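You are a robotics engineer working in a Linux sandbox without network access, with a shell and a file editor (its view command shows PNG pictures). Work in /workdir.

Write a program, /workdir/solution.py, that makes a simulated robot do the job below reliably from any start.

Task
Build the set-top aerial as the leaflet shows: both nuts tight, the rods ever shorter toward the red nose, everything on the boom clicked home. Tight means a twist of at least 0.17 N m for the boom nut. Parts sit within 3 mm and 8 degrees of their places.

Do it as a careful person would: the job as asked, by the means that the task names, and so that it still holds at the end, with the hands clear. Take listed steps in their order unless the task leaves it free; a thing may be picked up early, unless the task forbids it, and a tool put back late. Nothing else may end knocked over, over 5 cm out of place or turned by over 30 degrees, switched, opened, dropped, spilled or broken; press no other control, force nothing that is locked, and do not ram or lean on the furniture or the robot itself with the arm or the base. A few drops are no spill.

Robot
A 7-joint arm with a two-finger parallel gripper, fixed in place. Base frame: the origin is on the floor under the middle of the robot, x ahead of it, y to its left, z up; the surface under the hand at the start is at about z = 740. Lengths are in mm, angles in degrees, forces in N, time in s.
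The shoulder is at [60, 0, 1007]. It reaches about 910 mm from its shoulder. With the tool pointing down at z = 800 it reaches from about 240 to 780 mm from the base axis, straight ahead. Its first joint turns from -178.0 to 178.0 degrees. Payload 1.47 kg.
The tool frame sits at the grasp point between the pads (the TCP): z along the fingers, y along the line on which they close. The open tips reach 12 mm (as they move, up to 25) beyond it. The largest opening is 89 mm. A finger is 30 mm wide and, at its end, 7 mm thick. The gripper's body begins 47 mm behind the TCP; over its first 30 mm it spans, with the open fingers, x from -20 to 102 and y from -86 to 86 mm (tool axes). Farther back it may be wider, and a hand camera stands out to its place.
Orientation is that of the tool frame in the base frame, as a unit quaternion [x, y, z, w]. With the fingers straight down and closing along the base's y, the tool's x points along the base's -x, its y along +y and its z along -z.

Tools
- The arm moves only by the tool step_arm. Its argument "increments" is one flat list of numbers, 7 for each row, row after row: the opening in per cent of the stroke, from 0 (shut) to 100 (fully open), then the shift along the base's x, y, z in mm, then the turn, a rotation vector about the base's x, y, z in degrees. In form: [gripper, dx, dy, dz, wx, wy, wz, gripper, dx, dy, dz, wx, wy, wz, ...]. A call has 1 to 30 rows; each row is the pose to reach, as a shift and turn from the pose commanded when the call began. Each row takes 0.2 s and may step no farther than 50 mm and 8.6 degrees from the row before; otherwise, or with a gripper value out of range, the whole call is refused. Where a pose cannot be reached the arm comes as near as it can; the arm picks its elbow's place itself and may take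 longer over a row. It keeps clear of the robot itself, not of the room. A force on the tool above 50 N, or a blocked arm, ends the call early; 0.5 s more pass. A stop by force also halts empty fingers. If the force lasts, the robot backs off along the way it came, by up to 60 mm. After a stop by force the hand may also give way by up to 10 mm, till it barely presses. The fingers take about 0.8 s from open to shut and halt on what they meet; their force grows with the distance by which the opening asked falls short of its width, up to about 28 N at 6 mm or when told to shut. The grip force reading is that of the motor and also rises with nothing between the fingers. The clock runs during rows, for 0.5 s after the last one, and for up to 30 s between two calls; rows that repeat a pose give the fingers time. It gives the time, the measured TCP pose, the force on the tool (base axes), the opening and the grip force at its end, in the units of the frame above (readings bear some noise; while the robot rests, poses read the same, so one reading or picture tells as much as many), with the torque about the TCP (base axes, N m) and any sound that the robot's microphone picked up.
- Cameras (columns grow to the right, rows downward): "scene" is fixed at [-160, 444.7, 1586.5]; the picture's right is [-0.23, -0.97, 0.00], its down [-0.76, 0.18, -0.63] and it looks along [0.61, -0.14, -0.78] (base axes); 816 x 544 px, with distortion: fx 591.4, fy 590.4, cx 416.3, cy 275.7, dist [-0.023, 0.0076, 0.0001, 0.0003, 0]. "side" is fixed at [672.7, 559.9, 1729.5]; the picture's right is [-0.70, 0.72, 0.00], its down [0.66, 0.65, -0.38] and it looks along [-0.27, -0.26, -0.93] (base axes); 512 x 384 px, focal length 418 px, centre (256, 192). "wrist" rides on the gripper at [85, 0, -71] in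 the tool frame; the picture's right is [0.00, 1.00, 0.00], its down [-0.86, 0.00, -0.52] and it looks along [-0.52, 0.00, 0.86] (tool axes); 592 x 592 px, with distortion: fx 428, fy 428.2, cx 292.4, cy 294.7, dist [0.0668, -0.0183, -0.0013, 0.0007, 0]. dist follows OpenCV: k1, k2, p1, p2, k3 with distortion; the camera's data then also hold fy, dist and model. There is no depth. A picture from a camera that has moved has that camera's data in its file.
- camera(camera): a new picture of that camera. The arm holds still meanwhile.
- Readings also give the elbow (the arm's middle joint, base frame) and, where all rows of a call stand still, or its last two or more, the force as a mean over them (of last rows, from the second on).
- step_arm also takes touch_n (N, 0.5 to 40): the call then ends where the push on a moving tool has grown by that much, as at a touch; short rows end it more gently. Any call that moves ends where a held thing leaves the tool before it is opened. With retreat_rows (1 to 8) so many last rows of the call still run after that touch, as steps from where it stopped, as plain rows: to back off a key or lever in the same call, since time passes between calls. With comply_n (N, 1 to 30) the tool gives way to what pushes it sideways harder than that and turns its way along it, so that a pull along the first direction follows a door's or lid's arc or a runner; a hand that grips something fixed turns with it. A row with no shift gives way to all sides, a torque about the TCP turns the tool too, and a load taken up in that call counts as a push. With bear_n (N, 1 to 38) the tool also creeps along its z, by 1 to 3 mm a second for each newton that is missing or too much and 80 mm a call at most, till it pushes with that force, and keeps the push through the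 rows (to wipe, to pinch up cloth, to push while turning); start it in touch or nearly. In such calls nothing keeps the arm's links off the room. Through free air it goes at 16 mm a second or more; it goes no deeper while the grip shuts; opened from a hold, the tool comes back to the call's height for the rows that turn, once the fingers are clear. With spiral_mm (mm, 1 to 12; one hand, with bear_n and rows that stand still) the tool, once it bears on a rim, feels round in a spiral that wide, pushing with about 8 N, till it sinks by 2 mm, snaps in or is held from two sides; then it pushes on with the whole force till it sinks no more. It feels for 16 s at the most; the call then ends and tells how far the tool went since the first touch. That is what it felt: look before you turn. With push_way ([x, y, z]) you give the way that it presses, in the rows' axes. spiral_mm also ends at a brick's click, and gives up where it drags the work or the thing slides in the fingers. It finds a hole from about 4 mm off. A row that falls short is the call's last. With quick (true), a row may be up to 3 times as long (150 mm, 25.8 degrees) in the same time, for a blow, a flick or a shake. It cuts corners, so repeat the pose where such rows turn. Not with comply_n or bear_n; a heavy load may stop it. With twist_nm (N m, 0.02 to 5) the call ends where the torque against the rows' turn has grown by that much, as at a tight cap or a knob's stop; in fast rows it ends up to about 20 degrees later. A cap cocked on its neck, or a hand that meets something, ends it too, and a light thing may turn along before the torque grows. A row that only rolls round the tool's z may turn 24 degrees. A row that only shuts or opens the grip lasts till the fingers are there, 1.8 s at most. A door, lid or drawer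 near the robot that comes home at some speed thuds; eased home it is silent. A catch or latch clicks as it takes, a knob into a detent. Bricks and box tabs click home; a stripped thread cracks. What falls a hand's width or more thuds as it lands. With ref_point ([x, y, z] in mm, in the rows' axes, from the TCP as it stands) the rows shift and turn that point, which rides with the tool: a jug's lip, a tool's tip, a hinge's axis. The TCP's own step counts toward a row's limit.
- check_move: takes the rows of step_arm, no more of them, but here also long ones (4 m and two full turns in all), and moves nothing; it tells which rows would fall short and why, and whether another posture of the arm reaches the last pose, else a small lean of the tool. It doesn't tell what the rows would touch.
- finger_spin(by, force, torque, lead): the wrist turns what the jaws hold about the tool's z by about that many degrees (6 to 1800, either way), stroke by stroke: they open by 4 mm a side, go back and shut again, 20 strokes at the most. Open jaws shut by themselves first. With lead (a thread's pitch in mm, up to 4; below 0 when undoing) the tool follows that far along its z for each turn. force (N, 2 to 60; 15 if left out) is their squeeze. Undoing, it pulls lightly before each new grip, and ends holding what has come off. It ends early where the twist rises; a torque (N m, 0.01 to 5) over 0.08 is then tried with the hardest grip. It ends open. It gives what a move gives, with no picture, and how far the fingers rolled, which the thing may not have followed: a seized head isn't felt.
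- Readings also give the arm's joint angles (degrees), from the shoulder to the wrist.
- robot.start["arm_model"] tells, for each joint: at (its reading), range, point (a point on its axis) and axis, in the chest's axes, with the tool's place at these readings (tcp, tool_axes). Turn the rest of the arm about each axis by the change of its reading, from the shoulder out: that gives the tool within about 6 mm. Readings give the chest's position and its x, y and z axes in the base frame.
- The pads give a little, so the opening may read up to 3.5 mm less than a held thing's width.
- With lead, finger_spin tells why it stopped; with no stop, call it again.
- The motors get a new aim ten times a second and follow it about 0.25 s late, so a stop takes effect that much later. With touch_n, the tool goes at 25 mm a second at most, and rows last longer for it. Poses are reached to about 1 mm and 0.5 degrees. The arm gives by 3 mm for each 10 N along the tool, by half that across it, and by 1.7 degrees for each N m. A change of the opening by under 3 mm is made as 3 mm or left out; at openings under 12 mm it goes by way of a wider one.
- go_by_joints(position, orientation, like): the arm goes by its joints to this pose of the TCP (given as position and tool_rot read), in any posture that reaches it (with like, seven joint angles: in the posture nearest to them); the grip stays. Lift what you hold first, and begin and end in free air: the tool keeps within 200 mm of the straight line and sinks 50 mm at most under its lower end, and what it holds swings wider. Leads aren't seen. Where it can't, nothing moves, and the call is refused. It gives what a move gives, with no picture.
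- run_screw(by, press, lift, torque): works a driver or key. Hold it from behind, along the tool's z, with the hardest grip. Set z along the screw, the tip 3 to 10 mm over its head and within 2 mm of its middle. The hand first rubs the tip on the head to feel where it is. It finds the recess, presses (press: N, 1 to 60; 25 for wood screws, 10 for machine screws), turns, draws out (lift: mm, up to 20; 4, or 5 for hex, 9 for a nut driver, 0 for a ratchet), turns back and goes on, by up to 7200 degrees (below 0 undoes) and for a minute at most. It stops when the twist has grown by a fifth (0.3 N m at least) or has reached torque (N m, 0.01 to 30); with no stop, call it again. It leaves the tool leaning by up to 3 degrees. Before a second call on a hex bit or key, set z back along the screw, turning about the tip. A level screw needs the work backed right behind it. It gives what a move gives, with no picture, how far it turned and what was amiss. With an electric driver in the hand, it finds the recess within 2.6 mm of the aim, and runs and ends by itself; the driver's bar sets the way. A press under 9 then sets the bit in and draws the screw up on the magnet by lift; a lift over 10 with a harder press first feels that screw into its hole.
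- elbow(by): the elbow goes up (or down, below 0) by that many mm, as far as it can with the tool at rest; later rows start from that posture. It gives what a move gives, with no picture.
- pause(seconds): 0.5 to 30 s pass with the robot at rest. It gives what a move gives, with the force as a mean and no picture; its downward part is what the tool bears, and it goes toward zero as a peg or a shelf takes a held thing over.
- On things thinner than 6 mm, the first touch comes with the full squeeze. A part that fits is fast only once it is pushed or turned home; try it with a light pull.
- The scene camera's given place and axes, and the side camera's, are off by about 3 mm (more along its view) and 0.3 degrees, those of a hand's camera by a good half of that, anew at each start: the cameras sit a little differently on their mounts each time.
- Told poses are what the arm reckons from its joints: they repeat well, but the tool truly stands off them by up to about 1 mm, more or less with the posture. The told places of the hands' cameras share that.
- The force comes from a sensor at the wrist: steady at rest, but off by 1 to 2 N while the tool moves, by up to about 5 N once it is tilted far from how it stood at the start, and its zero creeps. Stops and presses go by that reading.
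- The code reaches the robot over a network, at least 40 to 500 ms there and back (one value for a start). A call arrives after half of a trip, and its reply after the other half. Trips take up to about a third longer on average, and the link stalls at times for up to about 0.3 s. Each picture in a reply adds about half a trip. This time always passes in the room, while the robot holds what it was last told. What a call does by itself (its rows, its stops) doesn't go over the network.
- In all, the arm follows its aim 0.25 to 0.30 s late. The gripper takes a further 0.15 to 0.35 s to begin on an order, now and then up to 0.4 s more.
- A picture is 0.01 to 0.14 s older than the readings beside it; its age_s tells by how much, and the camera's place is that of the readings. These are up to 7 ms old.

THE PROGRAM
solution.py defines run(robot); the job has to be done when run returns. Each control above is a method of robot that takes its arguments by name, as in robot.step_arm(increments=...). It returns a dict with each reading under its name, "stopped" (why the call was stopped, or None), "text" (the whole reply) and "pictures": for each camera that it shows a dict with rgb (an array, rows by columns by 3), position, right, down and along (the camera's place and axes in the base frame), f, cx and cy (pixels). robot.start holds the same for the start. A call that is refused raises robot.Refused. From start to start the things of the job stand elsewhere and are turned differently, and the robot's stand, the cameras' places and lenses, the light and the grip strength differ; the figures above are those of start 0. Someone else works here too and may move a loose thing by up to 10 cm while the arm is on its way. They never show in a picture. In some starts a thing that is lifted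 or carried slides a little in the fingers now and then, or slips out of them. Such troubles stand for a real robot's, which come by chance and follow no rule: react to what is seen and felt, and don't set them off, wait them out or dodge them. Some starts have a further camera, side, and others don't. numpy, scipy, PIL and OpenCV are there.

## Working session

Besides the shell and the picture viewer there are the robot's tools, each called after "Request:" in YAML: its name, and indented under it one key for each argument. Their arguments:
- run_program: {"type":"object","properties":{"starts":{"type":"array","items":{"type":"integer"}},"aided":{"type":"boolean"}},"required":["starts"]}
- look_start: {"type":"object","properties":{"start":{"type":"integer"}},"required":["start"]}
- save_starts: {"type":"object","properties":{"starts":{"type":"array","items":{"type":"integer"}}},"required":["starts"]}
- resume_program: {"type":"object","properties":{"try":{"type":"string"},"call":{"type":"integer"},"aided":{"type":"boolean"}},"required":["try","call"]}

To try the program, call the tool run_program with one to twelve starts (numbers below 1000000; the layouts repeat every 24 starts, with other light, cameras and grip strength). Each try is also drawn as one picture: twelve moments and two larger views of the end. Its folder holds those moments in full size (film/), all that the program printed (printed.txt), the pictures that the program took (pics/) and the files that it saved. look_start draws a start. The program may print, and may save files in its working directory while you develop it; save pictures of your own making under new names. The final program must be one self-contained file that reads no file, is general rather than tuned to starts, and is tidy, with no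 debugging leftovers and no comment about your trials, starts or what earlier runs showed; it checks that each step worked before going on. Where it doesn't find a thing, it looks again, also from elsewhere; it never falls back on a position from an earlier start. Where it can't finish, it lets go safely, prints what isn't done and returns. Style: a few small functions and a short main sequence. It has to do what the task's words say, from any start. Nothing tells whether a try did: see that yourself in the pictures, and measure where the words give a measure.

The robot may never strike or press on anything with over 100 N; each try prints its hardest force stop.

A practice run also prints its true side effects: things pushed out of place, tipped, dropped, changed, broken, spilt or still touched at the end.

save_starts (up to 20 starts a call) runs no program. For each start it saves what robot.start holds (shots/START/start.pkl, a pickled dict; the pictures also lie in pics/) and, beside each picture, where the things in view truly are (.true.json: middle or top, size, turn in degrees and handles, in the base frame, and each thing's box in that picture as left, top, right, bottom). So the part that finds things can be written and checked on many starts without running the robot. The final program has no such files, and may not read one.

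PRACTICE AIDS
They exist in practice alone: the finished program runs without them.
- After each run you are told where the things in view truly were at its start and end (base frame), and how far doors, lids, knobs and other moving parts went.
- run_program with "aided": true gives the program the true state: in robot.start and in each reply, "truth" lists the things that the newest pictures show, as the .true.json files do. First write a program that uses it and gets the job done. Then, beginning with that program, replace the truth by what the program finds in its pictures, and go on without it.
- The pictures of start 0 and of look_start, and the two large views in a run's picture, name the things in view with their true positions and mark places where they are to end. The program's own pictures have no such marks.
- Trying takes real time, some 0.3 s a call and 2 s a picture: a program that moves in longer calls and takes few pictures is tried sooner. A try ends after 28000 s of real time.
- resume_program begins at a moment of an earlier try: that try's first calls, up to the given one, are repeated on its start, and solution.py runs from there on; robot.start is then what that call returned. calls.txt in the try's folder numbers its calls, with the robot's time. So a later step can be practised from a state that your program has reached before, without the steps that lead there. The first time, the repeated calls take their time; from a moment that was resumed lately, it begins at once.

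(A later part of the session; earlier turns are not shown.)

```bash
cd /workdir && cmp solution.py v/sol_f.py && echo same && wc -l src/*.py solution.py && cat src/h_plan.py
```

```text
same
   222 src/a_geometry.py
    76 src/b_parts.py
   195 src/c_vision.py
   204 src/d_arm.py
   121 src/e_bench.py
   146 src/f_find.py
   400 src/g_world.py
   337 src/h_plan.py
   161 src/i_handle.py
   282 src/j_build.py
  2113 solution.py
  4257 total
# ---------------------------------------------------------------- grips and places

Grip = collections.namedtuple("Grip", "tool width gap cost")
Grip.__doc__ = "The tool's pose in a part's frame, the width held, the opening to come with, a cost."
ROOM_NEEDED, AMPLE_ROOM, HOVER, OFF_CENTRE, RUN_UP = 1.5, 4, 40, 20, 4
NUT_WRIST = -135
TILTS = (0, 15, -15, 30, -30, 45)
ESCAPES = [0 * X] + [way * far for far in (40, 90, 150) for way in circle(X, Y, 8)]


def tool_at(anchor, closing, tilt, depth, width, aside=0):
    """The tool coming from above with its tips so far past an anchor; a tilt lifts the camera."""
    pose, across = shift(anchor), unit(np.cross(Z, closing))
    pose[:3, :3] = np.transpose([across, closing, np.cross(across, closing)])
    return pose @ turn(Y, tilt) @ shift(aside, 0, depth - tip_reach(width))


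def hovering(tool):
    return tool @ shift(0, 0, -HOVER)


def mounting_grips(name):
    """The grips from above that leave the fingers room where the part goes; leaning adds reach."""
    tips, widths, offsets = {
        "pillar": (22, dict.fromkeys(range(0, 180, 15), 20), (0,)),
        "nut": (4.5, dict.fromkeys(range(0, 180, 15), 24), (0,)),
        "boom": (3, {90: 20}, (0, -25, 25, -45, 45)),
        "box": (18, {90: 33.6}, (0,)),
        "lid": (7.5, {90: 34, 0: 24}, (0,)),
        "reflector": (35, {0: 6.8}, (0,)),
    }.get(name, (19.3, {0: 18}, (0,)))
    tilts = (0, 8, -8, 15, -15) if name in (*RODS, "reflector") else (0,)
    return [Grip(tool_at((x, 0, tips + abs(tilt) / 6.5), turn(Z, yaw + flip)[:3, 0], tilt, 0, width),
                 width, width + spare, abs(x) / 10 + abs(tilt) + cost)
            for (yaw, width), flip, x, tilt in itertools.product(widths.items(), (0, 180), offsets, tilts)
            for spare, cost in ((13, 0), (9, 1), (6, 3))]


def bar_holds(part, pose):
    """Anchor, closing way, depth, width and cost of the holds on a bar beside its saddle."""
    level, end = unit(np.cross(pose[:3, 1], Z)), part.shape.high[1] - 14
    heights = (BAR_HEIGHT,) if part.name in RODS else (22.6, 57.6)
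    for z, y, side, lean, depth in itertools.product(heights, {34, 46, min(70, end), end}, (1, -1),
                                                     (0, 10, -10, 15, -15, 20, -20, 30, -30), (5, 3, 1.5)):
        yield (carry(pose, (0, side * y, z)), turn(pose[:3, 1], lean)[:3, :3] @ level, depth, 6.8,
               OFF_CENTRE + abs(lean) / 15 + y / 30 + 5 / depth)


def face_holds(part, pose):
    """The same for the holds across a part's body."""
    shape = part.shape
    if part.name == "reflector" and is_upright(pose):
        yield carry(pose, (0, 0, 57.6)), pose[:3, 0], 20, 6.8, 0
    body = shape.corners[np.abs(shape.corners[:, 1]) < 18]
    low, high = body.min(0), body.max(0)
    top = pose[2, :3] @ shape.core + np.abs(pose[2, :3]) @ shape.halves[0] + pose[2, 3]
    for way in [Z, *(circle(X, Y, 24)[:12] if shape.round[0].any() else (X, Y))]:
        width, slant = (high - low)[np.abs(way).argmax()], abs(pose[2, :3] @ way)
        anchor = carry(pose, shape.core + way * (way @ ((low + high) / 2 - shape.core)))
        if slant < 0.72 and width < 65 and not (part.has_bar and way[1]):
            yield from ((anchor, pose[:3, :3] @ way, depth, width, slant * 6 + 0.8 + (9 - depth) ** 2 / 30)
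                        for depth in (9, 6, 3, 0, -3, -5.5) if anchor[2] - depth < top - 3)


def moving_grips(part, pose):
    """All sorts of grips on a part that lies like this, the plainest first.

    Tilted fingers take a bar with their low corners; where there is no room, their edges take any part.
    """
    holds = [*face_holds(part, pose), *(bar_holds(part, pose) if part.has_bar else ())]
    grips, to_part = [], inv(pose)
    for (anchor, closing, depth, width, cost), flip, tilt in itertools.product(holds, (1, -1), TILTS):
        for aside in (9 * np.sign(tilt),) if cost > OFF_CENTRE else (0, 11, -11):
            tool = to_part @ tool_at(anchor, closing * flip, tilt, depth, width, aside)
            grips += [Grip(tool, width, width + spare, cost + abs(tilt) / 12 + 4 * (abs(aside) > 9) - spare / 5)
                      for spare in (13, 7, 4.5)]
    return sorted(grips, key=lambda grip: grip.cost)


def pushers(part, way):
    """Grips that hold nothing: a finger tip low behind a part, to push it this way; an open hand reaches further."""
    cloud, base = part.cloud, part.cloud[:, 2].min()
    for aside, lean, side, yaw, gap in itertools.product((0, 9, -9), (0, 20, 45, -20), (0, 20, -20),
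                                                         range(0, 360, 90), (0, 55)):
        if (not gap or (lean > 0 and yaw % 180)) and (not aside or yaw % 180):
            hand, tool = hand_shape(gap), turn(Z, heading(way)) @ turn(Y, -lean) @ turn(X, side) @ down(yaw)
            tip = carry(tool, (aside, -np.sign(tool[2, 1]) * gap * 0.56, tip_reach(gap)))
            tool = shift(*(part.place - tip)[:2], base + 3 - carry(tool, hand.corners)[:, 2].min()) @ tool
            enter, leave = hand.crossings(carry(inv(tool), cloud), -way[None] @ tool[:3, :3], 0)
            contacts = np.where(leave > enter, enter, np.inf).min(1)
            if contacts.min() < 10 and cloud[contacts.argmin(), 2] < base + 22:
                yield Grip(inv(part.pose) @ shift(way * (contacts.min() - RUN_UP)) @ tool, gap, gap, 0)


def unlike(pairs, count):
    """The first few pairs whose grips differ by more than their depth and opening."""
    kept = []
    for pair in pairs:
        if not any(alike(pair[0].tool, other, 5, 5) for other in kept):
            kept.append(pair[0].tool)
            yield pair
            if len(kept) == count:
                return


def better_attitudes(part, pose):
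    """Lists of attitudes nearer to upright, the best first, each with how far the hand may dip under the part.

    A part left a little short of an attitude tips into it by itself; a flat one only from very near it.
    The hand can dip beside the board, or if the part is let go just above it.
    """
    attitude = shift(-pose[:3, 3]) @ pose
    ups = [attitude[:3, 2] * way for way in ((1, -1) if part.name in EITHER_WAY_UP else (1,))]
    tilt = min(angle(up, Z) for up in ups)
    shorts = (0, 8, 15) if part.name in RODS else (0, 8, 43) if part.name == "boom" else (0, 8)
    for dip, short in itertools.product((0, BOARD_THICKNESS), shorts):
        if tilt < 135 and (not short or tilt > max(30, short + 10)):
            yield [turn(unit(np.cross(up, Z)), angle(up, Z) - short) @ attitude
                   for up in ups if angle(up, Z) < 135], dip
    if tilt > 135:
        axes = [attitude[:3, k] * way for k in ((1,) if part.has_bar else (0, 1)) for way in (1, -1)]
        tries = list(itertools.product((0, 12, 24, 32), (0, BOARD_THICKNESS), (0,)))
        for short, dip, drop in tries[:4] + [(12, 15, 7), (12, 14, 14)] if part.name in ("nut", "lid") else tries:
            yield [shift(Z * drop) @ turn(axis, tilt - 90 - short) @ attitude for axis in axes
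                   if angle((turn(axis, tilt - 90) @ attitude)[:3, 2], Z) < 100], dip


class Room:
    """What the hand and a part in it have to keep clear of."""

    def __init__(self, scene, part, to_come=()):
        self.scene, self.arm, self.board, self.part, self.ceiling = scene, scene.arm, scene.board, part, scene.ceiling
        others, self.dead_ends = scene.known([part]), set()
        self.support = BATTEN if part and part.name == "boom" else 0
        self.points = np.concatenate([scene.fixtures, *to_come, *(other.cloud for other in others)])
        self.loose = np.concatenate([np.zeros((0, 3)), *(other.cloud for other in others if not other.mounted)])

    def distance(self, shape, pose, points, most=8):
        local = pose[:3, :3].T @ points.T - (pose[:3, 3] @ pose[:3, :3])[:, None]
        near = ((local > shape.low[:, None] - most) & (local < shape.high[:, None] + most)).all(0)
        return shape.distances(local[:, near].T).min(initial=most)

    def headroom(self, tool, *gaps):
        """How far the hand stays above the floor and in front of the leaflet behind the board."""
        corners = carry(tool, np.concatenate([hand_shape(gap).corners for gap in gaps]))
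        return min((corners[:, 2] - self.board.floor(corners)).min(), self.board.before_leaflet(corners))

    def hand_room(self, grip, pose):
        """The room round the hand when it takes the part at this pose; 0 if it can't."""
        tool = pose @ grip.tool
        if (self.headroom(tool, grip.gap, grip.width) < ROOM_NEEDED
                or self.distance(hand_shape(grip.gap), grip.tool, self.part.shape.cloud) < ROOM_NEEDED
                or self.distance(hand_shape(grip.width), grip.tool, self.part.shape.cloud) < -1):
            return 0
        room = self.distance(hand_shape(grip.gap), tool, self.points)
        failures = sum(alike(tool, other, 8, 20) for other in self.scene.failed_grasps)
        return room if room > ROOM_NEEDED and failures < 2 and self.arm.reaches(tool) else 0

    def apart(self):
        """The points that the part doesn't touch as it lies."""
        return self.points[self.part.shape.distances(carry(inv(self.part.pose), self.points)).min(1) > 2]

    def clear(self, grip, loaded, points, *stations):
        """Whether the hand, with the part or without it, can go through these stations."""
        hand = hand_shape(grip.width if loaded else grip.gap)
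        return all(self.distance(hand, step, points) > ROOM_NEEDED
                   and (not loaded or self.distance(self.part.shape, step @ inv(grip.tool), self.apart) > 0.5)
                   for a, b in zip(stations, stations[1:]) for step in between(a, b, 12))

    def way_out(self, grip, pose, loaded):
        """Stations that take the hand, with the part or without it, to where it can rise freely."""
        points = self.points if loaded else np.r_[self.points, carry(pose, self.part.shape.cloud)]
        tool, clear = pose @ grip.tool, functools.partial(self.clear, grip, loaded, points)
        for first in (shift(Z * 5) @ tool, shift(Z * 2) @ tool) if loaded else (hovering(tool),):
            for aside in ESCAPES if clear(tool, first) else ():
                out = shift(aside) @ first
                if (clear(first, out, self.arm.raised(out, self.ceiling)) and self.arm.reaches(out)
                        and (top := self.arm.overhead(out, self.ceiling + 30)) and clear(out, top[0])):
                    return first, out
        return None

    def can_take(self, grip, pose, room=ROOM_NEEDED):
        return (self.hand_room(grip, pose) > room
                and self.way_out(grip, pose, False) and self.way_out(grip, pose, True))

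    def mounting_grip(self, pose, seats):
        """The best grip with which the part can be taken from a pose to one of its seats, or None."""
        if angle(pose[:3, 2], Z) > 12:
            return None
        rated, wrist = [], NUT_WRIST * (self.part.name == "nut")
        for grip in mounting_grips(self.part.name):
            if (room := self.hand_room(grip, pose)) > ROOM_NEEDED:
                tool = pose @ grip.tool
                rated.append((min(room, 5) - grip.cost - 3 * self.scene.hidden(self.part, pose, hovering(tool))
                              - abs(self.arm.kinematics.solve(tool)[6] - wrist) / 60, grip))
        rated.sort(key=lambda pair: -pair[0])
        return next((grip for _, grip in rated if self.can_take(grip, pose)
                     and any(self.arm.reaches(shift(Z * 36) @ seat @ grip.tool) for seat in seats)), None)

    def spots(self):
        """Free places on the board within easy reach, the roomiest first."""
        grid = self.board.area(-22, 12).reshape(-1, 3)
        radius = np.linalg.norm((grid - self.arm.kinematics.shoulder)[:, :2], axis=1)
        room = cKDTree(self.points[self.points[:, 2] > self.board.top + 2, :2]).query(grid[:, :2])[0]
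        rating = (np.minimum(room, 65) + np.minimum(-self.board.overhang(grid), 55)
                  - np.maximum(np.abs(radius - 500) - 100, 0) / 3)
        if self.part:
            rating -= np.linalg.norm(grid - self.part.place, axis=1) / 14
        rim = self.board.overhang(grid) > -26
        return [spot for chosen, count in ((room > 28, 20), (rim & (room > 28), 12))
                for spot in distinct(zip(rating[chosen], grid[chosen]), 40)[:count]]

    def dip(self, grip, attitude):
        """How far under the part, in this attitude, the hand needs room."""
        hand = np.r_[hand_shape(grip.gap).corners, hand_shape(grip.width).corners]
        return (carry(attitude, self.part.shape.cloud)[:, 2].min() + ROOM_NEEDED + 0.5
                - carry(attitude @ grip.tool, hand)[:, 2].min())

    def suited(self, grips, attitudes, dip):
        """The grips with which the part can be set down in some of the attitudes, each with those."""
        pairs = ((grip, [attitude for attitude in attitudes if self.dip(grip, attitude) <= dip]) for grip in grips)
        return (pair for pair in pairs if pair[1])

    def turning_grips(self, attitude):
        """A few grips with which the part, left in this attitude, can be turned nearer to upright."""
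        lying = settled(self.part.shape, attitude, [0])
        grips = [grip for grip in moving_grips(self.part, lying) if self.dip(grip, lying) <= 0]
        choices = (list(unlike(self.suited(grips, *option), 8)) for option in better_attitudes(self.part, lying))
        return [grip for grip, _ in next(filter(None, choices), [])]

    def can_turn(self, pose, turning_grips):
        return any(self.can_take(grip, pose, AMPLE_ROOM + 2) for grip in turning_grips)

    def placings(self, attitude):
        """Poses of the part in an attitude at the free spots. The boom goes on its rack, or wholly on the board."""
        shape, board, is_boom = self.part.shape, self.board, self.part.name == "boom"
        laid = dropped(shape, attitude, [self.support + attitude[2, 3]])
        laid, long = shift(*-carry(attitude, shape.core)[:2], 0) @ laid, 0 if is_boom else 1
        spots = [at_level(board.rack[:3, 3], board.top)] * is_boom + self.spots
        for spot, yaw in itertools.product(spots, sorted(range(-180, 180, 10 if is_boom else 30), key=abs)):
            pose = shift(spot) @ turn(Z, heading(board.pose[:, long]) - heading(laid[:, long]) + yaw) @ laid
            if not is_boom or board.overhang(carry(pose, shape.corners)).max() < 15:
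                yield pose

    def resting_poses(self, grip, attitude, berth):
        """Where the part, held like this, can be set down in an attitude, so far from other loose parts."""
        shape, berth = self.part.shape, 4 if self.part.name == "boom" else berth
        things = self.points[self.points[:, 2] > self.board.top + self.support + 2]
        return (pose for pose in self.placings(attitude)
                if self.headroom(pose @ grip.tool, grip.gap, grip.width) > ROOM_NEEDED
                and self.distance(shape, pose, things) > 4 and self.distance(shape, pose, self.loose, berth + 1) > berth
                and self.arm.reaches(shift(Z * 220) @ pose @ grip.tool) and self.can_take(grip, pose, 3))

    def stopover(self, grip, attitude, berth, seats):
        """A resting pose from which the part can be mounted, or else turned further; or None."""
        turning = functools.cache(lambda: self.turning_grips(attitude))
        for pose in itertools.islice(self.resting_poses(grip, attitude, berth), 60):
            lying = settled(self.part.shape, pose, [self.board.top + self.support])
            if pose.tobytes() not in self.dead_ends and (
                    self.mounting_grip(lying, seats) if is_upright(lying) else self.can_turn(lying, turning())):
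                return pose
            self.dead_ends.add(pose.tobytes())
        return None

    def grips(self):
        return [grip for grip in moving_grips(self.part, self.part.pose)
                if self.headroom(self.part.pose @ grip.tool, grip.gap, grip.width) > ROOM_NEEDED]

    def best_grips(self):
        """An upright part is best taken by its middle; one that has tipped over may need any grip."""
        return [grip for grip in self.grips if grip.cost < OFF_CENTRE / 2 or not is_upright(self.part.pose)]

    def hems_in(self, seats):
        pose = self.part.pose
        return not (self.mounting_grip(pose, seats) or any(self.can_take(grip, pose, 2.5) for grip in self.best_grips))

    def rearrangement(self, seats, later):
        """A grip, and a pose to set the part down in, that bring it closer to being mountable; or None."""
        pose, unturned = self.part.pose, shift(-self.part.pose[:3, 3]) @ self.part.pose
        options = list(better_attitudes(self.part, pose))
        if not (is_upright(pose) or self.can_turn(pose, self.turning_grips(unturned))):
            options += [([unturned], dip) for dip in (0, BOARD_THICKNESS)]
        demands = ((self.best_grips, AMPLE_ROOM, 25), (self.best_grips, ROOM_NEEDED, 25), (self.grips, ROOM_NEEDED, 6))
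        verdicts = {}

        def takeable(grip, room):
            if id(grip) not in verdicts:
                verdicts[id(grip)] = self.hand_room(grip, pose) if self.can_take(grip, pose) else 0
            return verdicts[id(grip)] > room

        for (grips, room, berth), (attitudes, dip) in itertools.product(demands, options):
            pairs = (pair for pair in self.suited(grips, attitudes, dip) if takeable(pair[0], room))
            for grip, choice in unlike(pairs, 12 if dip else 6):
                for attitude in choice:
                    if (rest := later.stopover(grip, attitude, berth, seats)) is not None:
                        return grip, rest
        return None

    def slides(self):
        """The shifts that the part is free to make on what it lies on, and that leave it easier to take; best first."""
        part, foot, base, rated = self.part, self.scene.foot, self.part.cloud[:, 2].min(), []
        things = cKDTree(self.points[self.points[:, 2] > base + 3, :2])
        plain = [grip for grip, _ in unlike(zip(self.grips, self.grips), 12)]

        def ease(slide):
            return (min(things.query((part.place + slide)[:2])[0], 35) - norm(slide) / 20
                    + 30 * any(self.can_take(grip, shift(slide) @ part.pose, 3) for grip in plain))

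        for way in circle(X, Y, 16):
            for slide in np.arange(6, 103, 8)[:, None] * way:
                place = at_level(part.place + slide, foot.place[2])
                if (self.distance(part.shape, shift(slide + Z * 1.5) @ part.pose, self.apart) < 0.5
                        or self.board.overhang(place) > max(self.board.overhang(part.place), -25)
                        or (base > self.board.top + 9 and not foot.covers(place, -5))):
                    break
                rated.append((ease(slide), slide))
        now = ease(0 * X)
        return [slide for rating, slide in sorted(rated, key=lambda pair: -pair[0]) if rating > now + 2]

    def shove(self):
        """A finger's pose behind the part, and a shift that pushes the part further into the open; or None."""
        pose, ready = self.part.pose, {}
        for slide in self.slides():
            way = unit(slide).round(4)
            if tuple(way) not in ready:
                ready[tuple(way)] = [grip for grip in pushers(self.part, way)
                                     if self.hand_room(grip, pose) and self.way_out(grip, pose, False)]
            for grip in ready[tuple(way)]:
                end = shift(slide + way * RUN_UP) @ pose @ grip.tool
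                if (self.clear(grip, False, self.points, pose @ grip.tool, end) and self.arm.reaches(end)
                        and self.headroom(end, grip.gap) > ROOM_NEEDED):
                    return grip, slide
        return None
```

```bash
cd /workdir && cat src/i_handle.py && cat tpall.sh && cat tp.py
```

```text
# ---------------------------------------------------------------- taking and moving parts

class Handler:
    """Takes parts, sets them down and finds them again."""

    def __init__(self, robot):
        self.arm = Arm(robot)
        self.scene = Scene(self.arm)
        self.grip = self.hold = self.origin = self.last_grasp = None

    def locate(self, name):
        """The loose parts of this name, after a new look at whatever is in doubt."""
        scene = self.scene
        if any(part.mounted and part.doubted for part in scene.parts):
            scene.find_aerial()
        if sought := [part for part in scene.parts if part.doubted or (part.name == name and part.pose is None)]:
            scene.search(sought)
        if not (found := [part for part in scene.known() if part.name == name and not part.mounted]):
            raise GiveUp(f"the {name} is nowhere to be seen")
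        return found

    def way_out(self, part, grip, pose, loaded):
        straight = shift(Z * 5) @ pose @ grip.tool if loaded else hovering(pose @ grip.tool)
        return Room(self.scene, part).way_out(grip, pose, loaded) or [straight, straight]

    def grasp(self, part, grip):
        """Looks at a part from close by and shuts the fingers on it."""
        arm, scene = self.arm, self.scene
        hover, aside = self.way_out(part, grip, part.pose, False)
        arm.opening, self.last_grasp = opening(grip.gap), part.pose @ grip.tool
        arm.travel(aside, scene.ceiling)
        try:
            arm.follow(hover, pace=15, touch_n=6)
            if not scene.hidden(part, part.pose, hover):
                scene.inspect(part, hover[:3, 3] + (HOVER + 20) * hover[:3, 2])
            tool = part.pose @ grip.tool
            arm.follow(tool @ shift(0, 0, 20 - HOVER), pace=12, touch_n=5)
            touched = arm.move(tool, pace=4, touch_n=4)
            if norm(arm.pose[:3, 3] - tool[:3, 3]) > (2 if touched else 3.5):
                NOTE("met", (arm.pose - tool)[:3, 3].round(1), arm.force, arm.reading["stopped"])
                raise Setback("the fingers met something")
            arm.fingers(0)
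            NOTE("gripped", part.name, arm.gap, grip.width, (arm.pose - tool)[:3, 3].round(1))
            if not -4 < arm.gap - grip.width < 3:
                raise Setback("the fingers missed it")
        except Setback:
            part.doubted = True
            arm.fingers(grip.gap)
            arm.move(hover, aside, pace=20)
            raise
        miss = carry(inv(arm.pose), tool[:3, 3]) * (1, 0, 1)
        self.grip, self.hold, self.origin = grip, shift(miss) @ inv(grip.tool), part.pose
        scene.in_hand, arm.load = part, carry(self.hold, part.shape.sparse)

    def take(self, part, grip):
        """Grasps a part and lifts it clear of what is round it."""
        self.grasp(part, grip)
        near, aside = self.way_out(part, grip, part.pose, True)
        self.arm.follow(near, pace=15)
        self.arm.follow(aside, pace=15, touch_n=7)
        if self.arm.move(shift(Z * 25) @ aside, pace=5, touch_n=6):
            raise Setback("it did not come away freely")

    def let_go(self, gap):
        arm, part = self.arm, self.scene.in_hand
        part.pose = arm.pose @ self.hold
        arm.fingers(gap)
        self.scene.in_hand, arm.load = None, np.zeros((0, 3))

    def trail(self, tool):
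        """Draws a bar that has swung down in the fingers over the board, so that it comes level again."""
        arm, height = self.arm, self.arm.pose[2, 3] - tool[2, 3]
        heavy_side = unit(tool[:3, 0] * (1, 1, 0)) * np.sign(carry(self.hold, self.scene.in_hand.shape.middle)[0])
        arc = [shift(height * (heavy_side * (1 - np.sin(t)) + Z * np.cos(t))) @ tool
               for t in np.radians(range(0, 90, 8))]
        NOTE("trail", height)
        arm.move(shift(Z * 15) @ arm.pose, shift(Z * 15) @ arc[0], *arc, pace=5, touch_n=12)

    def set_down(self, pose):
        """Lowers the held part till it touches, and draws the hand away."""
        arm, scene, part = self.arm, self.scene, self.scene.in_hand
        grip = self.grip._replace(tool=inv(self.hold))
        tool, (near, aside) = pose @ grip.tool, self.way_out(part, grip, pose, True)
        arm.travel((arm.overhead(aside, scene.relief) or [aside])[0], scene.relief)
        self.check_hold()
        lowest = shift(Z * -3) @ dropped(part.shape, pose, [TABLE]) @ grip.tool
        touched = arm.move(aside, near, pace=5, touch_n=4) or arm.move(lowest, pace=3, touch_n=4)
        NOTE("set down", part.name, (arm.pose - tool)[:3, 3].round(1), arm.reading["stopped"])
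        self.check_hold()
        unsure = angle(pose[:3, 2], Z) > 3 or arm.pose[2, 3] > tool[2, 3] + 3
        if arm.pose[2, 3] > tool[2, 3] + 10 and np.abs(arm.load).max() > 60:
            self.trail(tool)
        if not touched or arm.pose[2, 3] > tool[2, 3] + 20:
            scene.fixtures = np.r_[scene.fixtures, carry(pose, part.shape.cloud) + Z * 5]
            raise Setback("it does not rest on the board there")
        self.let_go(grip.gap)
        flat = scene.laid_flat(part.name, part.pose)
        part.doubted = unsure or flat is None
        arm.follow(*self.way_out(part, grip, part.pose, False), pace=10)
        part.pose, part.flat = (part.pose if flat is None else flat), flat is not None

    def rearrange(self, part, seats, to_come=()):
        """Moves a part to where it is easier to take, and rights it if it can; tells whether it did."""
        boom = self.scene.named("boom")[0]
        if part is not boom and not boom.mounted:
            to_come = [*to_come, carry(self.scene.board.rack, boom.shape.cloud)]
        if not (plan := Room(self.scene, part).rearrangement(seats, Room(self.scene, part, to_come))):
            NOTE("no way", part.name, WHERE(self.scene, part))
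            return False
        grip, pose = plan
        NOTE("rearrange", part.name, WHERE(self.scene, part), ">", round(angle(pose[:3, 2], Z)), "lean", round(angle((part.pose @ grip.tool)[:3, 2], -Z)), round(angle((pose @ grip.tool)[:3, 2], -Z)), grip[1:3], grip.tool[:3, 3].round(), carry(inv(self.scene.board.pose), pose[:3, 3]).round())
        self.take(part, grip)
        self.set_down(pose)
        return True

    def shove(self, part):
        """Pushes a part that can't be taken into the open with a finger; tells whether there was a way to."""
        arm = self.arm
        if not (plan := Room(self.scene, part).shove()):
            return False
        grip, slide = plan
        start, (hover, aside) = part.pose @ grip.tool, self.way_out(part, grip, part.pose, False)
        NOTE("shove", part.name, WHERE(self.scene, part), "lean", round(angle(start[:3, 2], -Z)), grip.gap, carry(turn(Z, 45), slide).round())
        arm.opening, self.last_grasp = opening(grip.gap), start
        arm.travel(aside, self.scene.ceiling)
        part.doubted = True
        if arm.move(hover, start, pace=5, touch_n=4):
            self.scene.failed_grasps.append(start)
        else:
            arm.move(shift(slide + unit(slide) * RUN_UP) @ start, pace=4, touch_n=5)
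            NOTE("shoved", arm.reading["stopped"])
            part.pose = shift((arm.pose - start)[:3, 3] * (1, 1, 0) - unit(slide) * RUN_UP) @ part.pose
            arm.move(start, pace=10)
        arm.follow(hover, aside, pace=15)
        return True

    def holds(self):
        return self.arm.gap > self.grip.width - 5

    def check_hold(self):
        if not self.holds():
            raise Setback("it slipped out of the fingers")

    def free_hand(self):
        """After a setback: puts down the part that is still held, or notes where it fell."""
        arm, scene, part = self.arm, self.scene, self.scene.in_hand
        for trial in range(4):
            if scene.in_hand and not arm.rows([arm.pose] * 4) and self.holds():
                attitude = shift(-self.origin[:3, 3]) @ self.origin
                others = Room(scene, part).resting_poses(self.grip, attitude, 8)
                with contextlib.suppress(Setback):
                    self.set_down(next(others, self.origin) if trial else self.origin)
        if scene.in_hand:
            if self.holds():
                arm.move(shift(Z * (TABLE - arm.aim[2, 3])) @ arm.aim, pace=4, touch_n=4)
            else:
                print(f"The {part.name} has dropped out of the fingers.")
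            self.let_go(self.grip.gap)
            part.pose, part.doubted = dropped(part.shape, part.pose, [scene.board.top]), True


export OPENBLAS_NUM_THREADS=1; timeout 560 python3 tp.py $(seq 0 2 22) $1 > v/tp0.txt 2>&1 & timeout 560 python3 tp.py $(seq 1 2 23) $1 > v/tp1.txt 2>&1; wait; sort -n v/tp0.txt v/tp1.txt | sed 's/  */ /g; s/\[ /[/g; s/ 0>0//g; s/rod //g'
exec(open('off.py').read())
# offline planning of the whole build on the true layouts
def fake(k):
    st=pickle.load(open(f'shots/{k}/start.pkl','rb'))
    class R: start=st
    b=Builder(R); S=b.scene; T=truth(k)
    B=Board.__new__(Board); B.top=748; B.half=np.array([360,163.])
    slots={'rod 260':258,'rod 240':-222,'rod 220':334,'rod 200':-298,'rod 180':220,'rod 160':-336,'rod 140':-260,'rod 120':296}
    U=unit(np.array([1.,-1,0])); V=unit(np.array([1.,1,0]))
    c=np.median([np.array(t['centre'])-U*slots[t['nm']]-V*17 for t in T if t['nm'] in slots],0)
    B.pose=shift(c[0],c[1],0)@turn(Z,-45); S.board=B
    area=B.area(0); loc=carry(inv(B.pose),area)
    vb=carry(inv(B.pose),next(t['centre'] for t in T if t['nm']=='boom'))[1]
    S.fixtures=B.fixtures()
    S.named('foot')[0].pose=B.pose@shift(0,27,748)
    for t in T:
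        p=next(p for p in S.named(t['nm']) if p.pose is None)
        p.pose=shift(t['centre'])@turn(Z,t['yaw'])@turn(Y,t['tilt']*SIGN)@shift(-p.shape.middle)
        if p.name!='boom':
            p.pose=shift(Z*(t['foot_top_z'][0] if t['tilt'] in(0,90) else p.cloud[:,2].min())-Z*p.cloud[:,2].min())@p.pose
    return b
SIGN=-1 if '-m' in sys.argv else 1
def simulate(b,out):
    S=b.scene; st={}
    def take(part,grip): st.update(part=part,grip=grip,t=time.time())
    def set_down(pose):
        p,g=st['part'],st['grip']; a=(p.pose@g.tool)[:3,2]; c=(pose@g.tool)[:3,2]
        out.append(f"{p.name}{'*' if g.width<10 else ''} {angle(p.pose[:3,2],Z):.0f}>{angle(pose[:3,2],Z):.0f} L{angle(a,-Z):.0f}>{angle(c,-Z):.0f} @{carry(inv(S.board.pose),pose[:3,3])[:2].round().astype(int)}")
        p.pose=settled(p.shape,pose,[748])
        if p.name in EITHER_WAY_UP and p.pose[2,2]<-.9: p.pose=p.pose@shift(0,0,p.shape.high[2])@turn(X,180)
    def finish(step,part):
        part.pose=b.scene.seats(step)[0]; part.mounted=True
        if step.name=='boom': out.append('BOOM')
        if st['grip'].cost>1: out.append(f"{part.name}:c{st['grip'].cost:.0f}")
    def shove(part):
        if not (plan:=Room(S,part).shove()): return False
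        g,sl=plan; out.append(f"SHOVE L{angle((part.pose@g.tool)[:3,2],-Z):.0f} g{g.gap} {carry(turn(Z,45),sl)[:2].round()}"); part.pose=shift(sl)@part.pose; return True
    b.shove=shove; b.take=take; b.set_down=set_down; b.insert=lambda s:None; b.finish=finish
    def locate(name):
        if any(p.doubted for p in S.parts):
            p=next(p for p in S.parts if p.doubted); raise GiveUp(f'FAIL {p.name} tilt {angle(p.pose[:3,2],Z):.0f} at {carry(inv(S.board.pose),p.place).round()}')
        return [p for p in S.named(name) if not p.mounted]
    b.locate=locate
    try: b.build()
    except GiveUp as e: out.append(str(e))
if __name__=='__main__':
  for k in [int(a) for a in sys.argv[1:] if a[0]!='-']:
    out=[]; t=time.time(); simulate(fake(k),out)
    print(k,f'{time.time()-t:.0f}s',' | '.join(out),flush=True)
```

```bash
cd /workdir && cat src/j_build.py src/e_bench.py && cat build.py
```

```text
# ---------------------------------------------------------------- building

CLIPPED = ("lid", *SEATS)
SIGHT, MOST_TRIALS = 24, 28
THREAD_PITCH, NUT_TORQUE, HARDEST_PUSH = 1.0, 0.35, 32


class Builder(Handler):
    """Mounts parts on the foot."""

    def outlook(self, steps):
        return [carry(self.scene.seats(step)[0], SHAPES[step.name].cloud) for step in steps]

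    def make_way(self, step):
        """Moves a loose part that this step would hem in; tells whether there was one."""
        coming, first = self.outlook([step]), STEPS.index(step)
        for k, later in enumerate(STEPS[first:]):
            for part in self.scene.known():
                if (part.name == later.name != step.name and not part.mounted
                        and np.linalg.norm((coming[0] - part.place)[:, :2], axis=1).min() < 70
                        and Room(self.scene, part, coming).hems_in(self.scene.seats(later))
                        and self.rearrange(part, self.scene.seats(later), self.outlook(STEPS[first:first + k]))):
                    return True
        return False

    def clear_round(self, part):
        """Moves a loose neighbour away from a part that can't be taken; tells whether there was one."""
        gaps = {other: cKDTree(part.cloud).query(other.cloud)[0].min()
                for other in self.scene.known([part]) if not other.mounted}
        return any(self.rearrange(other, self.scene.seats(next(step for step in STEPS if step.name == other.name)))
                   for other in sorted(gaps, key=gaps.get) if gaps[other] < 22)

    def handiest(self, name, tools):
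        """Which of the tool's poses takes the least turning; for a nut, the wrist needs room to turn on."""
        wrist = NUT_WRIST if name == "nut" else 0.8 * self.arm.reading["joint angles"][6]
        joints = [self.arm.kinematics.solve(shift(Z * 36) @ tool) for tool in tools]
        return int(np.argmin([999 if q is None else abs(q[6] - wrist) for q in joints]))

    def bring(self, target):
        """Carries the held part to a pose. It is turned while it is low, and rises well away from the table's edge."""
        arm, scene, part = self.arm, self.scene, self.scene.in_hand
        here, there = (carry(tool @ self.hold, part.shape.core) for tool in (arm.aim, target))
        along, across, _ = carry(inv(scene.foot.pose), here)
        beyond_boom = abs(along) > SHAPES["boom"].high[0]
        turned = shift(here - there - across * beyond_boom * scene.foot.pose[:3, 1]) @ target
        if (beyond_boom or part.shape.high.max() < 60) and not alike(turned, arm.aim, 30, 30):
            if halfway := arm.overhead(turned, scene.relief):
                arm.travel(halfway[0], scene.relief)
        arm.travel(target, scene.relief)

    def line_up(self, step, way):
        """Measures the held part and its base in one picture; gives the tool's pose at the seat."""
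        arm, scene = self.arm, self.scene
        for _ in range(3):
            view = scene.look()
            self.hold = scene.measure_hold(self.hold, view)
            scene.refresh(scene.named(step.base)[0], view)
            home = self.scene.seats(step)[way] @ inv(self.hold)
            above = shift(Z * (step.entry + SIGHT)) @ home
            if alike(above, arm.pose, 3, 1.5):
                break
            arm.follow(above)
        return home

    def aim_at(self, entry):
        """Goes to a pose, and makes up for some of what the arm misses it by."""
        arm = self.arm
        arm.follow(entry, pace=5, touch_n=4)
        miss = np.r_[entry[:2, 3] - arm.pose[:2, 3], 0, turn_between(arm.pose, entry)]
        NOTE("miss", miss.round(2))
        if norm(miss) > 0.6:
            arm.rows([nudge(arm.aim, miss / 2, arm.aim[:3, 3])])

    def lower(self, home, slack):
        """Lowers the held part over its guide, feeling round if it meets the rim; tells whether it got there."""
        arm = self.arm
        for trial in range(3):
            arm.move(shift(Z * (home[2, 3] - 3 - arm.aim[2, 3])) @ arm.aim, pace=3, touch_n=3)
            NOTE("lowered", round(arm.pose[2, 3] - home[2, 3], 1), carry(inv(home), arm.pose[:3, 3])[:2].round(2), arm.force)
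            self.check_hold()
            if arm.pose[2, 3] < home[2, 3] + slack:
                return norm((arm.pose - home)[:2, 3]) < 5
            if trial == 1:
                arm.rows([arm.aim] * 5, bear_n=8, spiral_mm=3)
                NOTE("spiral", arm.reading["stopped"], arm.reading.get("the tool went since the first touch"))
                arm.move(arm.pose)
        return False

    def press(self, rest, clips):
        """Presses straight down till one more clip has snapped in, then eases off; tells whether one has."""
        arm = self.arm
        for _ in range(14):
            push = arm.force - rest
            if push[2] > (1 if arm.clips > clips else HARDEST_PUSH):
                break
            arm.rows([shift(0.3 * push[0], 0.3 * push[1], -3) @ arm.aim] * 2)
        snapped = arm.clips > clips
        NOTE("pressed", snapped, push.round(1), arm.pose[:3, 3])
        arm.move(shift(Z * -1.8 * snapped) @ arm.pose, pace=4)
        return snapped

    def press_on(self, part):
        """Checks that a clipped part is in its place, and presses it down with the finger tips."""
        arm, scene, gap = self.arm, self.scene, 12 * (part.name in ("box", "lid"))
        tools = [part.pose @ tool_at(Z * part.shape.high[2], way, 0, 0, gap) for way in (X, -X)]
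        tool, arm.opening, part.mounted = tools[self.handiest(part.name, tools)], opening(gap), False
        arm.travel(hovering(tool), scene.ceiling)
        scene.sight(part, scene.look(), ON_SEAT)
        rest, clips = arm.force, arm.clips
        arm.move(shift(Z * -3) @ tool, pace=4, touch_n=4)
        self.press(rest, clips)
        arm.follow(hovering(tool), pace=10)
        part.mounted = True

    def clipped(self):
        return [part for part in self.scene.parts if part.mounted and part.name in CLIPPED]

    def secure(self, place):
        """If a clip was heard to pop, presses on the clipped parts, the nearest first, till it has snapped again."""
        for part in sorted(self.clipped(), key=lambda part: norm(part.place - place)):
            if self.arm.clips < len(self.clipped()):
                NOTE("secure", part.name, self.arm.clips)
                print(f"A clip may be loose: pressing the {part.name} on again.")
                self.press_on(part)
        self.arm.clips = len(self.clipped())

    def holds_fast(self, rest):
        """Tries the held part with a light pull."""
        arm, start = self.arm, self.arm.pose
        for _ in range(12):
            if (arm.force - rest)[2] < -2.5 or arm.pose[2, 3] > start[2, 3] + 2.5:
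                break
            arm.rows([shift(Z) @ arm.aim] * 2)
        fast = (arm.force - rest)[2] < -2.5 and arm.pose[2, 3] < start[2, 3] + 1.5
        NOTE("pull", fast, arm.force - rest, arm.pose[2, 3] - start[2, 3])
        arm.move(start)
        return fast

    def start_thread(self, rest):
        """Turns the nut most of a turn onto its stud; tells whether the thread has caught."""
        arm, start = self.arm, self.arm.aim
        stud = (arm.pose @ self.hold)[:3, 3]
        arm.move(*(nudge(start, np.r_[0, 0, -1.5 - THREAD_PITCH * degrees / 360, 0, 0, -degrees], stud)
                   for degrees in range(0, 281, 40)), twist_nm=0.25)
        NOTE("thread", arm.reading["stopped"], arm.force, arm.pose[:3, 3] - start[:3, 3])
        arm.move(arm.pose)
        return self.holds_fast(rest)

    def tighten(self, nut):
        """Spins a nut down its stud till the twist rises."""
        arm = self.arm
        for _ in range(5):
            over = shift(nut.pose[:3, 3] + Z * (6 + tip_reach(24))) @ down(heading(-arm.pose[:3, 0]))
            arm.follow(over, pace=4, touch_n=5)
            reading = arm.call("finger_spin", by=900, force=15, torque=NUT_TORQUE, lead=0.1)
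            NOTE("spin", reading["fingers rolled"], reading["stopped"], reading["position"])
            if "twist" in (reading["stopped"] or ""):
                return
        raise Setback("the nut does not get tight")

    def fasten(self, step, home):
        """Takes the held part down to its seat and makes it fast there; tells whether it is."""
        rest, clips = self.arm.force, self.arm.clips
        if step.name == "nut":
            return self.lower(home, 11) and self.start_thread(rest)
        return (self.lower(home, min(4, step.entry / 2))
                and (step.name not in CLIPPED or self.press(rest, clips) or self.holds_fast(rest)))

    def insert(self, step):
        """Brings the held part onto its seat; it backs off and aims anew if the part won't go."""
        arm = self.arm
        way = self.handiest(step.name, [seat @ inv(self.hold) for seat in self.scene.seats(step)])
        for _ in range(4):
            self.bring(shift(Z * (step.entry + SIGHT)) @ self.scene.seats(step)[way] @ inv(self.hold))
            home = self.line_up(step, way)
            self.aim_at(shift(Z * (step.entry + 3)) @ home)
            if self.fasten(step, home):
                NOTE("home", step.name, carry(inv(home), arm.pose[:3, 3]).round(2))
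                return
            if arm.move(shift(Z * (home[2, 3] + step.entry + 10 - arm.aim[2, 3])) @ arm.aim, pace=3, touch_n=7):
                arm.move(arm.pose)
                self.let_go(self.grip.width + 4)
                raise Setback("it is stuck")
        raise Setback("it does not go on")

    def finish(self, step, part):
        """Lets go of a part on its seat, tightens it if it is a nut, and checks that it stays."""
        arm, scene = self.arm, self.scene
        self.let_go(self.grip.width + (3.5 if step.name in RODS else 6))
        part.pose, part.flat = min(self.scene.seats(step), key=lambda seat: norm(turn_between(seat, part.pose))), True
        if step.name == "nut":
            self.tighten(part)
        arm.follow(shift(Z * HOVER) @ arm.aim, pace=10)
        if scene.sight(part, scene.look(), ON_SEAT)[2, 3] > part.pose[2, 3] + 3:
            raise Setback("it has not stayed on its seat")
        NOTE("done", step.name, arm.clips)
        part.mounted = True
        self.secure(part.place)

    def settle(self, step, part):
        """Tries a part that already lies on its seat, and puts it on anew if it is loose."""
        if step.name in CLIPPED:
            self.press_on(part)
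            part.mounted = self.arm.clips >= len(self.clipped())
        if not part.mounted:
            grips = [grip._replace(gap=grip.width + (3.5 if step.name in RODS else 9))
                     for grip in mounting_grips(step.name) if not grip.cost]
            self.grasp(part, grips[self.handiest(step.name, [part.pose @ grip.tool for grip in grips])])
            home = shift(self.scene.seats(step)[0][:3, 3] - part.pose[:3, 3]) @ self.arm.pose
            if not (self.lower(home, 4) if step.base == "foot" else self.holds_fast(self.arm.force)):
                self.insert(step)
            self.finish(step, part)

    def advance(self, step, trial):
        """Mounts a step's part, or does something that has to come first."""
        parts, seats = self.locate(step.name), self.scene.seats(step)
        for part in parts:
            if self.scene.is_seated(step, part.pose):
                self.settle(step, part)
                return
        if trial < MOST_TRIALS / 2 and self.make_way(step):
            return
        for part in parts:
            if grip := Room(self.scene, part).mounting_grip(part.pose, seats):
                self.take(part, grip)
                self.insert(step)
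                self.finish(step, part)
                return
        part = parts[trial % len(parts)]
        if not (self.rearrange(part, seats) or self.clear_round(part) or self.shove(part)):
            part.doubted = True

    def survey(self):
        """Finds the kit; after a setback it looks anew from another height."""
        for height in (350, 420, 300):
            self.scene = Scene(self.arm)
            try:
                return self.scene.survey(height)
            except Setback as setback:
                NOTE("SETBACK survey", setback, self.arm.reading["stopped"])
                print(f"The kit needs another look: {setback}.")
                self.withdraw()
        raise GiveUp("the kit could not be made out")

    def build(self):
        """Does the leaflet's steps in their order, with new tries after setbacks."""
        trials = collections.Counter()
        while to_do := self.scene.to_do():
            step = to_do[0]
            trials[step] += 1
            if trials[step] > MOST_TRIALS:
                raise GiveUp(f"the {step.name} could not be mounted")
            self.last_grasp = None
            try:
                self.advance(step, trials[step])
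            except Setback as setback:
                NOTE("SETBACK", step.name, setback, self.arm.reading["stopped"])
                print(f"The {step.name} needs another try: {setback}.")
                if self.last_grasp is not None:
                    self.scene.failed_grasps.append(self.last_grasp)
                self.free_hand()

    def withdraw(self):
        """Empties the hand and lifts it clear of everything."""
        arm, scene = self.arm, self.scene
        with contextlib.suppress(Setback, GiveUp):
            self.free_hand()
        with contextlib.suppress(Setback):
            arm.move(arm.raised(arm.aim, scene.ceiling + 60 if scene.board else 0))


def run(robot):
    builder = Builder(robot)
    HOOK(builder)
    try:
        builder.survey()
        HOOK(builder)
        builder.build()
        print("The aerial is built.")
    except (Setback, GiveUp) as trouble:
        print(f"Stopped, since {trouble}. Not mounted: {', '.join(step.name for step in builder.scene.to_do())}.")
    builder.withdraw()
# ---------------------------------------------------------------- the work table

CELL = 3
SURROUND = 130
TABLE, BOARD_THICKNESS, BATTEN = 740, 8, 8
LEAFLET_SLOPE = np.radians(57)
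GROUND = np.stack(np.meshgrid(np.arange(-300, 1000, CELL), np.arange(-900, 1000, CELL)), -1).astype(float)


def at_level(points, z):
    return np.concatenate([points[..., :2], np.full(points.shape[:-1] + (1,), float(z))], -1)


def colour_at(views, colour, points, screens=()):
    """How much of a colour each view shows at each point; nan where it doesn't show the point."""
    flat = points.reshape(-1, 3)
    amounts = np.full((len(views), len(flat)), np.nan, np.float32)
    for amount, view in zip(amounts, views):
        pixels = np.rint(view.pixels(flat)).astype(int)
        shown = ((pixels >= 0) & (pixels < view.size)).all(1)
        columns, rows = pixels[shown].T
        amount[shown] = view.unexplained(colour, screens)[rows, columns]
    return amounts.reshape(len(views), *points.shape[:-1])


def agreed(views, colour, points, screens=()):
    """How far the views agree that these points have a colour; some parts may screen them off."""
    amounts = colour_at(views, colour, points, screens)
    return np.nansum(amounts, 0) / (np.isfinite(amounts).sum(0) + 0.3)


def disc(diameter):
    return cv2.getStructuringElement(cv2.MORPH_ELLIPSE, (int(diameter / CELL) | 1,) * 2)


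def largest_patch(mask):
    count, labels, stats, _ = cv2.connectedComponentsWithStats(mask.astype(np.uint8))
    return (labels == 1 + stats[1:, cv2.CC_STAT_AREA].argmax()) if count > 1 else mask > 0


def rectangle(points, z):
    """The pose, x along the longer side, and the half sides of the rectangle round points."""
    middle, sides, yaw = cv2.minAreaRect(points[:, :2].astype(np.float32))
    return shift(*middle, z) @ turn(Z, yaw + 90 * (sides[1] > sides[0])), np.sort(sides)[::-1] / 2


class Board:
    """The blue board that the kit lies on; its y points away from the robot."""

    half = np.array([360.0, 163.0])

    def __init__(self, views, top):
        amounts = colour_at(views, "board", at_level(GROUND, top))
        blue = (np.nansum(amounts - 0.4, 0) / (np.isfinite(amounts).sum(0) + 0.5)).astype(np.float32)
        rough = max(self.match(blue, yaw) for yaw in range(0, 180, 3))[1]
        rating, yaw, cell = max(self.match(blue, rough + change) for change in np.arange(-2, 2.1, 0.25))
        NOTE("board", round(rating), yaw)
        if rating < 150:
            raise Setback("the board is not in sight")
        self.pose, self.top = shift(*GROUND.reshape(-1, 2)[cell], 0) @ turn(Z, yaw), top
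        self.pose = self.pose @ turn(Z, 180 * (self.pose[:2, 1] @ self.pose[:2, 3] < 0))

    def match(self, blue, yaw):
        """Where on a map of blueness the board's outline, turned so, fits best: rating, turn and cell."""
        offsets = np.stack(np.meshgrid(*[np.arange(-414, 415, CELL)] * 2), -1) @ turn(Z, yaw)[:2, :2]
        outside = (np.abs(offsets) - self.half).max(-1)
        template = np.where(np.abs(outside) < 15, -np.clip(outside / CELL, -1, 1), 0.05 * (outside < 0))
        rating = cv2.filter2D(blue, -1, template.astype(np.float32), borderType=cv2.BORDER_CONSTANT)
        return rating.max(), yaw, rating.argmax()

    @property
    def rack(self):
        """The pose of the boom when it lies on the two battens along the board's front."""
        return self.pose @ shift(0, -121, self.top + BATTEN)

    def fixtures(self):
        """Points on the battens and along the rim."""
        area = self.area(0).reshape(-1, 3)
        on_batten = (np.abs(np.abs(carry(inv(self.rack), area)[:, :2]) - (127.5, 0)) < (6, 23)).all(1)
        return np.r_[area[on_batten] + Z * BATTEN, area[self.overhang(area) > -CELL / 2 - 1]]

    def overhang(self, points):
        """How far points lie outside the board's rim; below 0 inside."""
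        return (np.abs(carry(inv(self.pose), points)[..., :2]) - self.half).max(-1)

    def past_table(self, points):
        """Which points lie beyond the table's edge, close in front of the board."""
        return carry(inv(self.pose), points)[:, 1] < -self.half[1] - 25

    def leaflet(self, points):
        """The height, under each point, of the slope on which the leaflet leans back from behind the board."""
        x, y, _ = carry(inv(self.pose), points).T
        return np.where(np.abs(x) < 260, TABLE + (y - self.half[1] - 20) * np.tan(LEAFLET_SLOPE), 0)

    def before_leaflet(self, points):
        """How far points stay in front of the leaflet."""
        return (points[:, 2] - self.leaflet(points)).min() * np.cos(LEAFLET_SLOPE)

    def floor(self, points, inset=0):
        return self.top - BOARD_THICKNESS * (self.overhang(points) > -inset)

    def area(self, margin, spacing=CELL):
        """A grid of points over the board and so far round it."""
        x, y = (np.arange(-half - margin, half + margin + 1, spacing) for half in self.half)
        return carry(self.pose, np.stack(np.meshgrid(x, y, self.top), -1)[:, :, 0])


def lookouts(arm, point, distance, bearings):
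    """For each bearing, counted from the arm's, a reachable pose whose camera faces the point."""
    poses = []
    for bearing in bearings:
        for lean in (0, -15, 15, -30):
            attitude = down(arm.bearing(point) + bearing) @ turn(Y, lean)
            camera = attitude @ CAMERA
            pose = shift(point - distance * camera[:3, 2] - camera[:3, 3]) @ attitude
            if arm.reaches(pose):
                poses.append(pose)
                break
    return poses


import glob,re,ast,sys
parts=[]
for f in sorted(glob.glob('/workdir/src/[a-y]_*.py')):
    parts.append('\n'.join(l for l in open(f).read().split('\n') if not re.match(r'\s*(NOTE|HOOK)\(',l)).strip('\n'))
text='\n\n\n'.join(parts)+'\n'
tree=ast.parse(text)
assert not re.search('NOTE|HOOK|WHERE',text)
open(sys.argv[1] if len(sys.argv)>1 else '/workdir/solution.py','w').write(text)
# unused things
words=re.findall(r'[A-Za-z_]\w*',text)
import collections; c=collections.Counter(words)
for n in ast.walk(tree):
    if isinstance(n,(ast.FunctionDef,ast.ClassDef)) and c[n.name]<2 and not n.name.startswith('__') and n.name!='run': print('unused',n.name)
    if isinstance(n,ast.FunctionDef):
        st={x.id for x in ast.walk(n) if isinstance(x,ast.Name) and isinstance(x.ctx,ast.Store)}
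        ld={x.id for x in ast.walk(n) if isinstance(x,ast.Name) and isinstance(x.ctx,ast.Load)}
        for v in st-ld-{'_'}: print('unused local',n.name,v)
        if n.end_lineno-n.lineno>32: print('long',n.name,n.end_lineno-n.lineno)
    if isinstance(n,ast.Name) and isinstance(n.ctx,ast.Store) and n.id.isupper() and c[n.id]<2: print('unused const',n.id)
print(len(text.split('\n')),'lines;',sum(len(l)>120 for l in text.split('\n')),'over 120')
```

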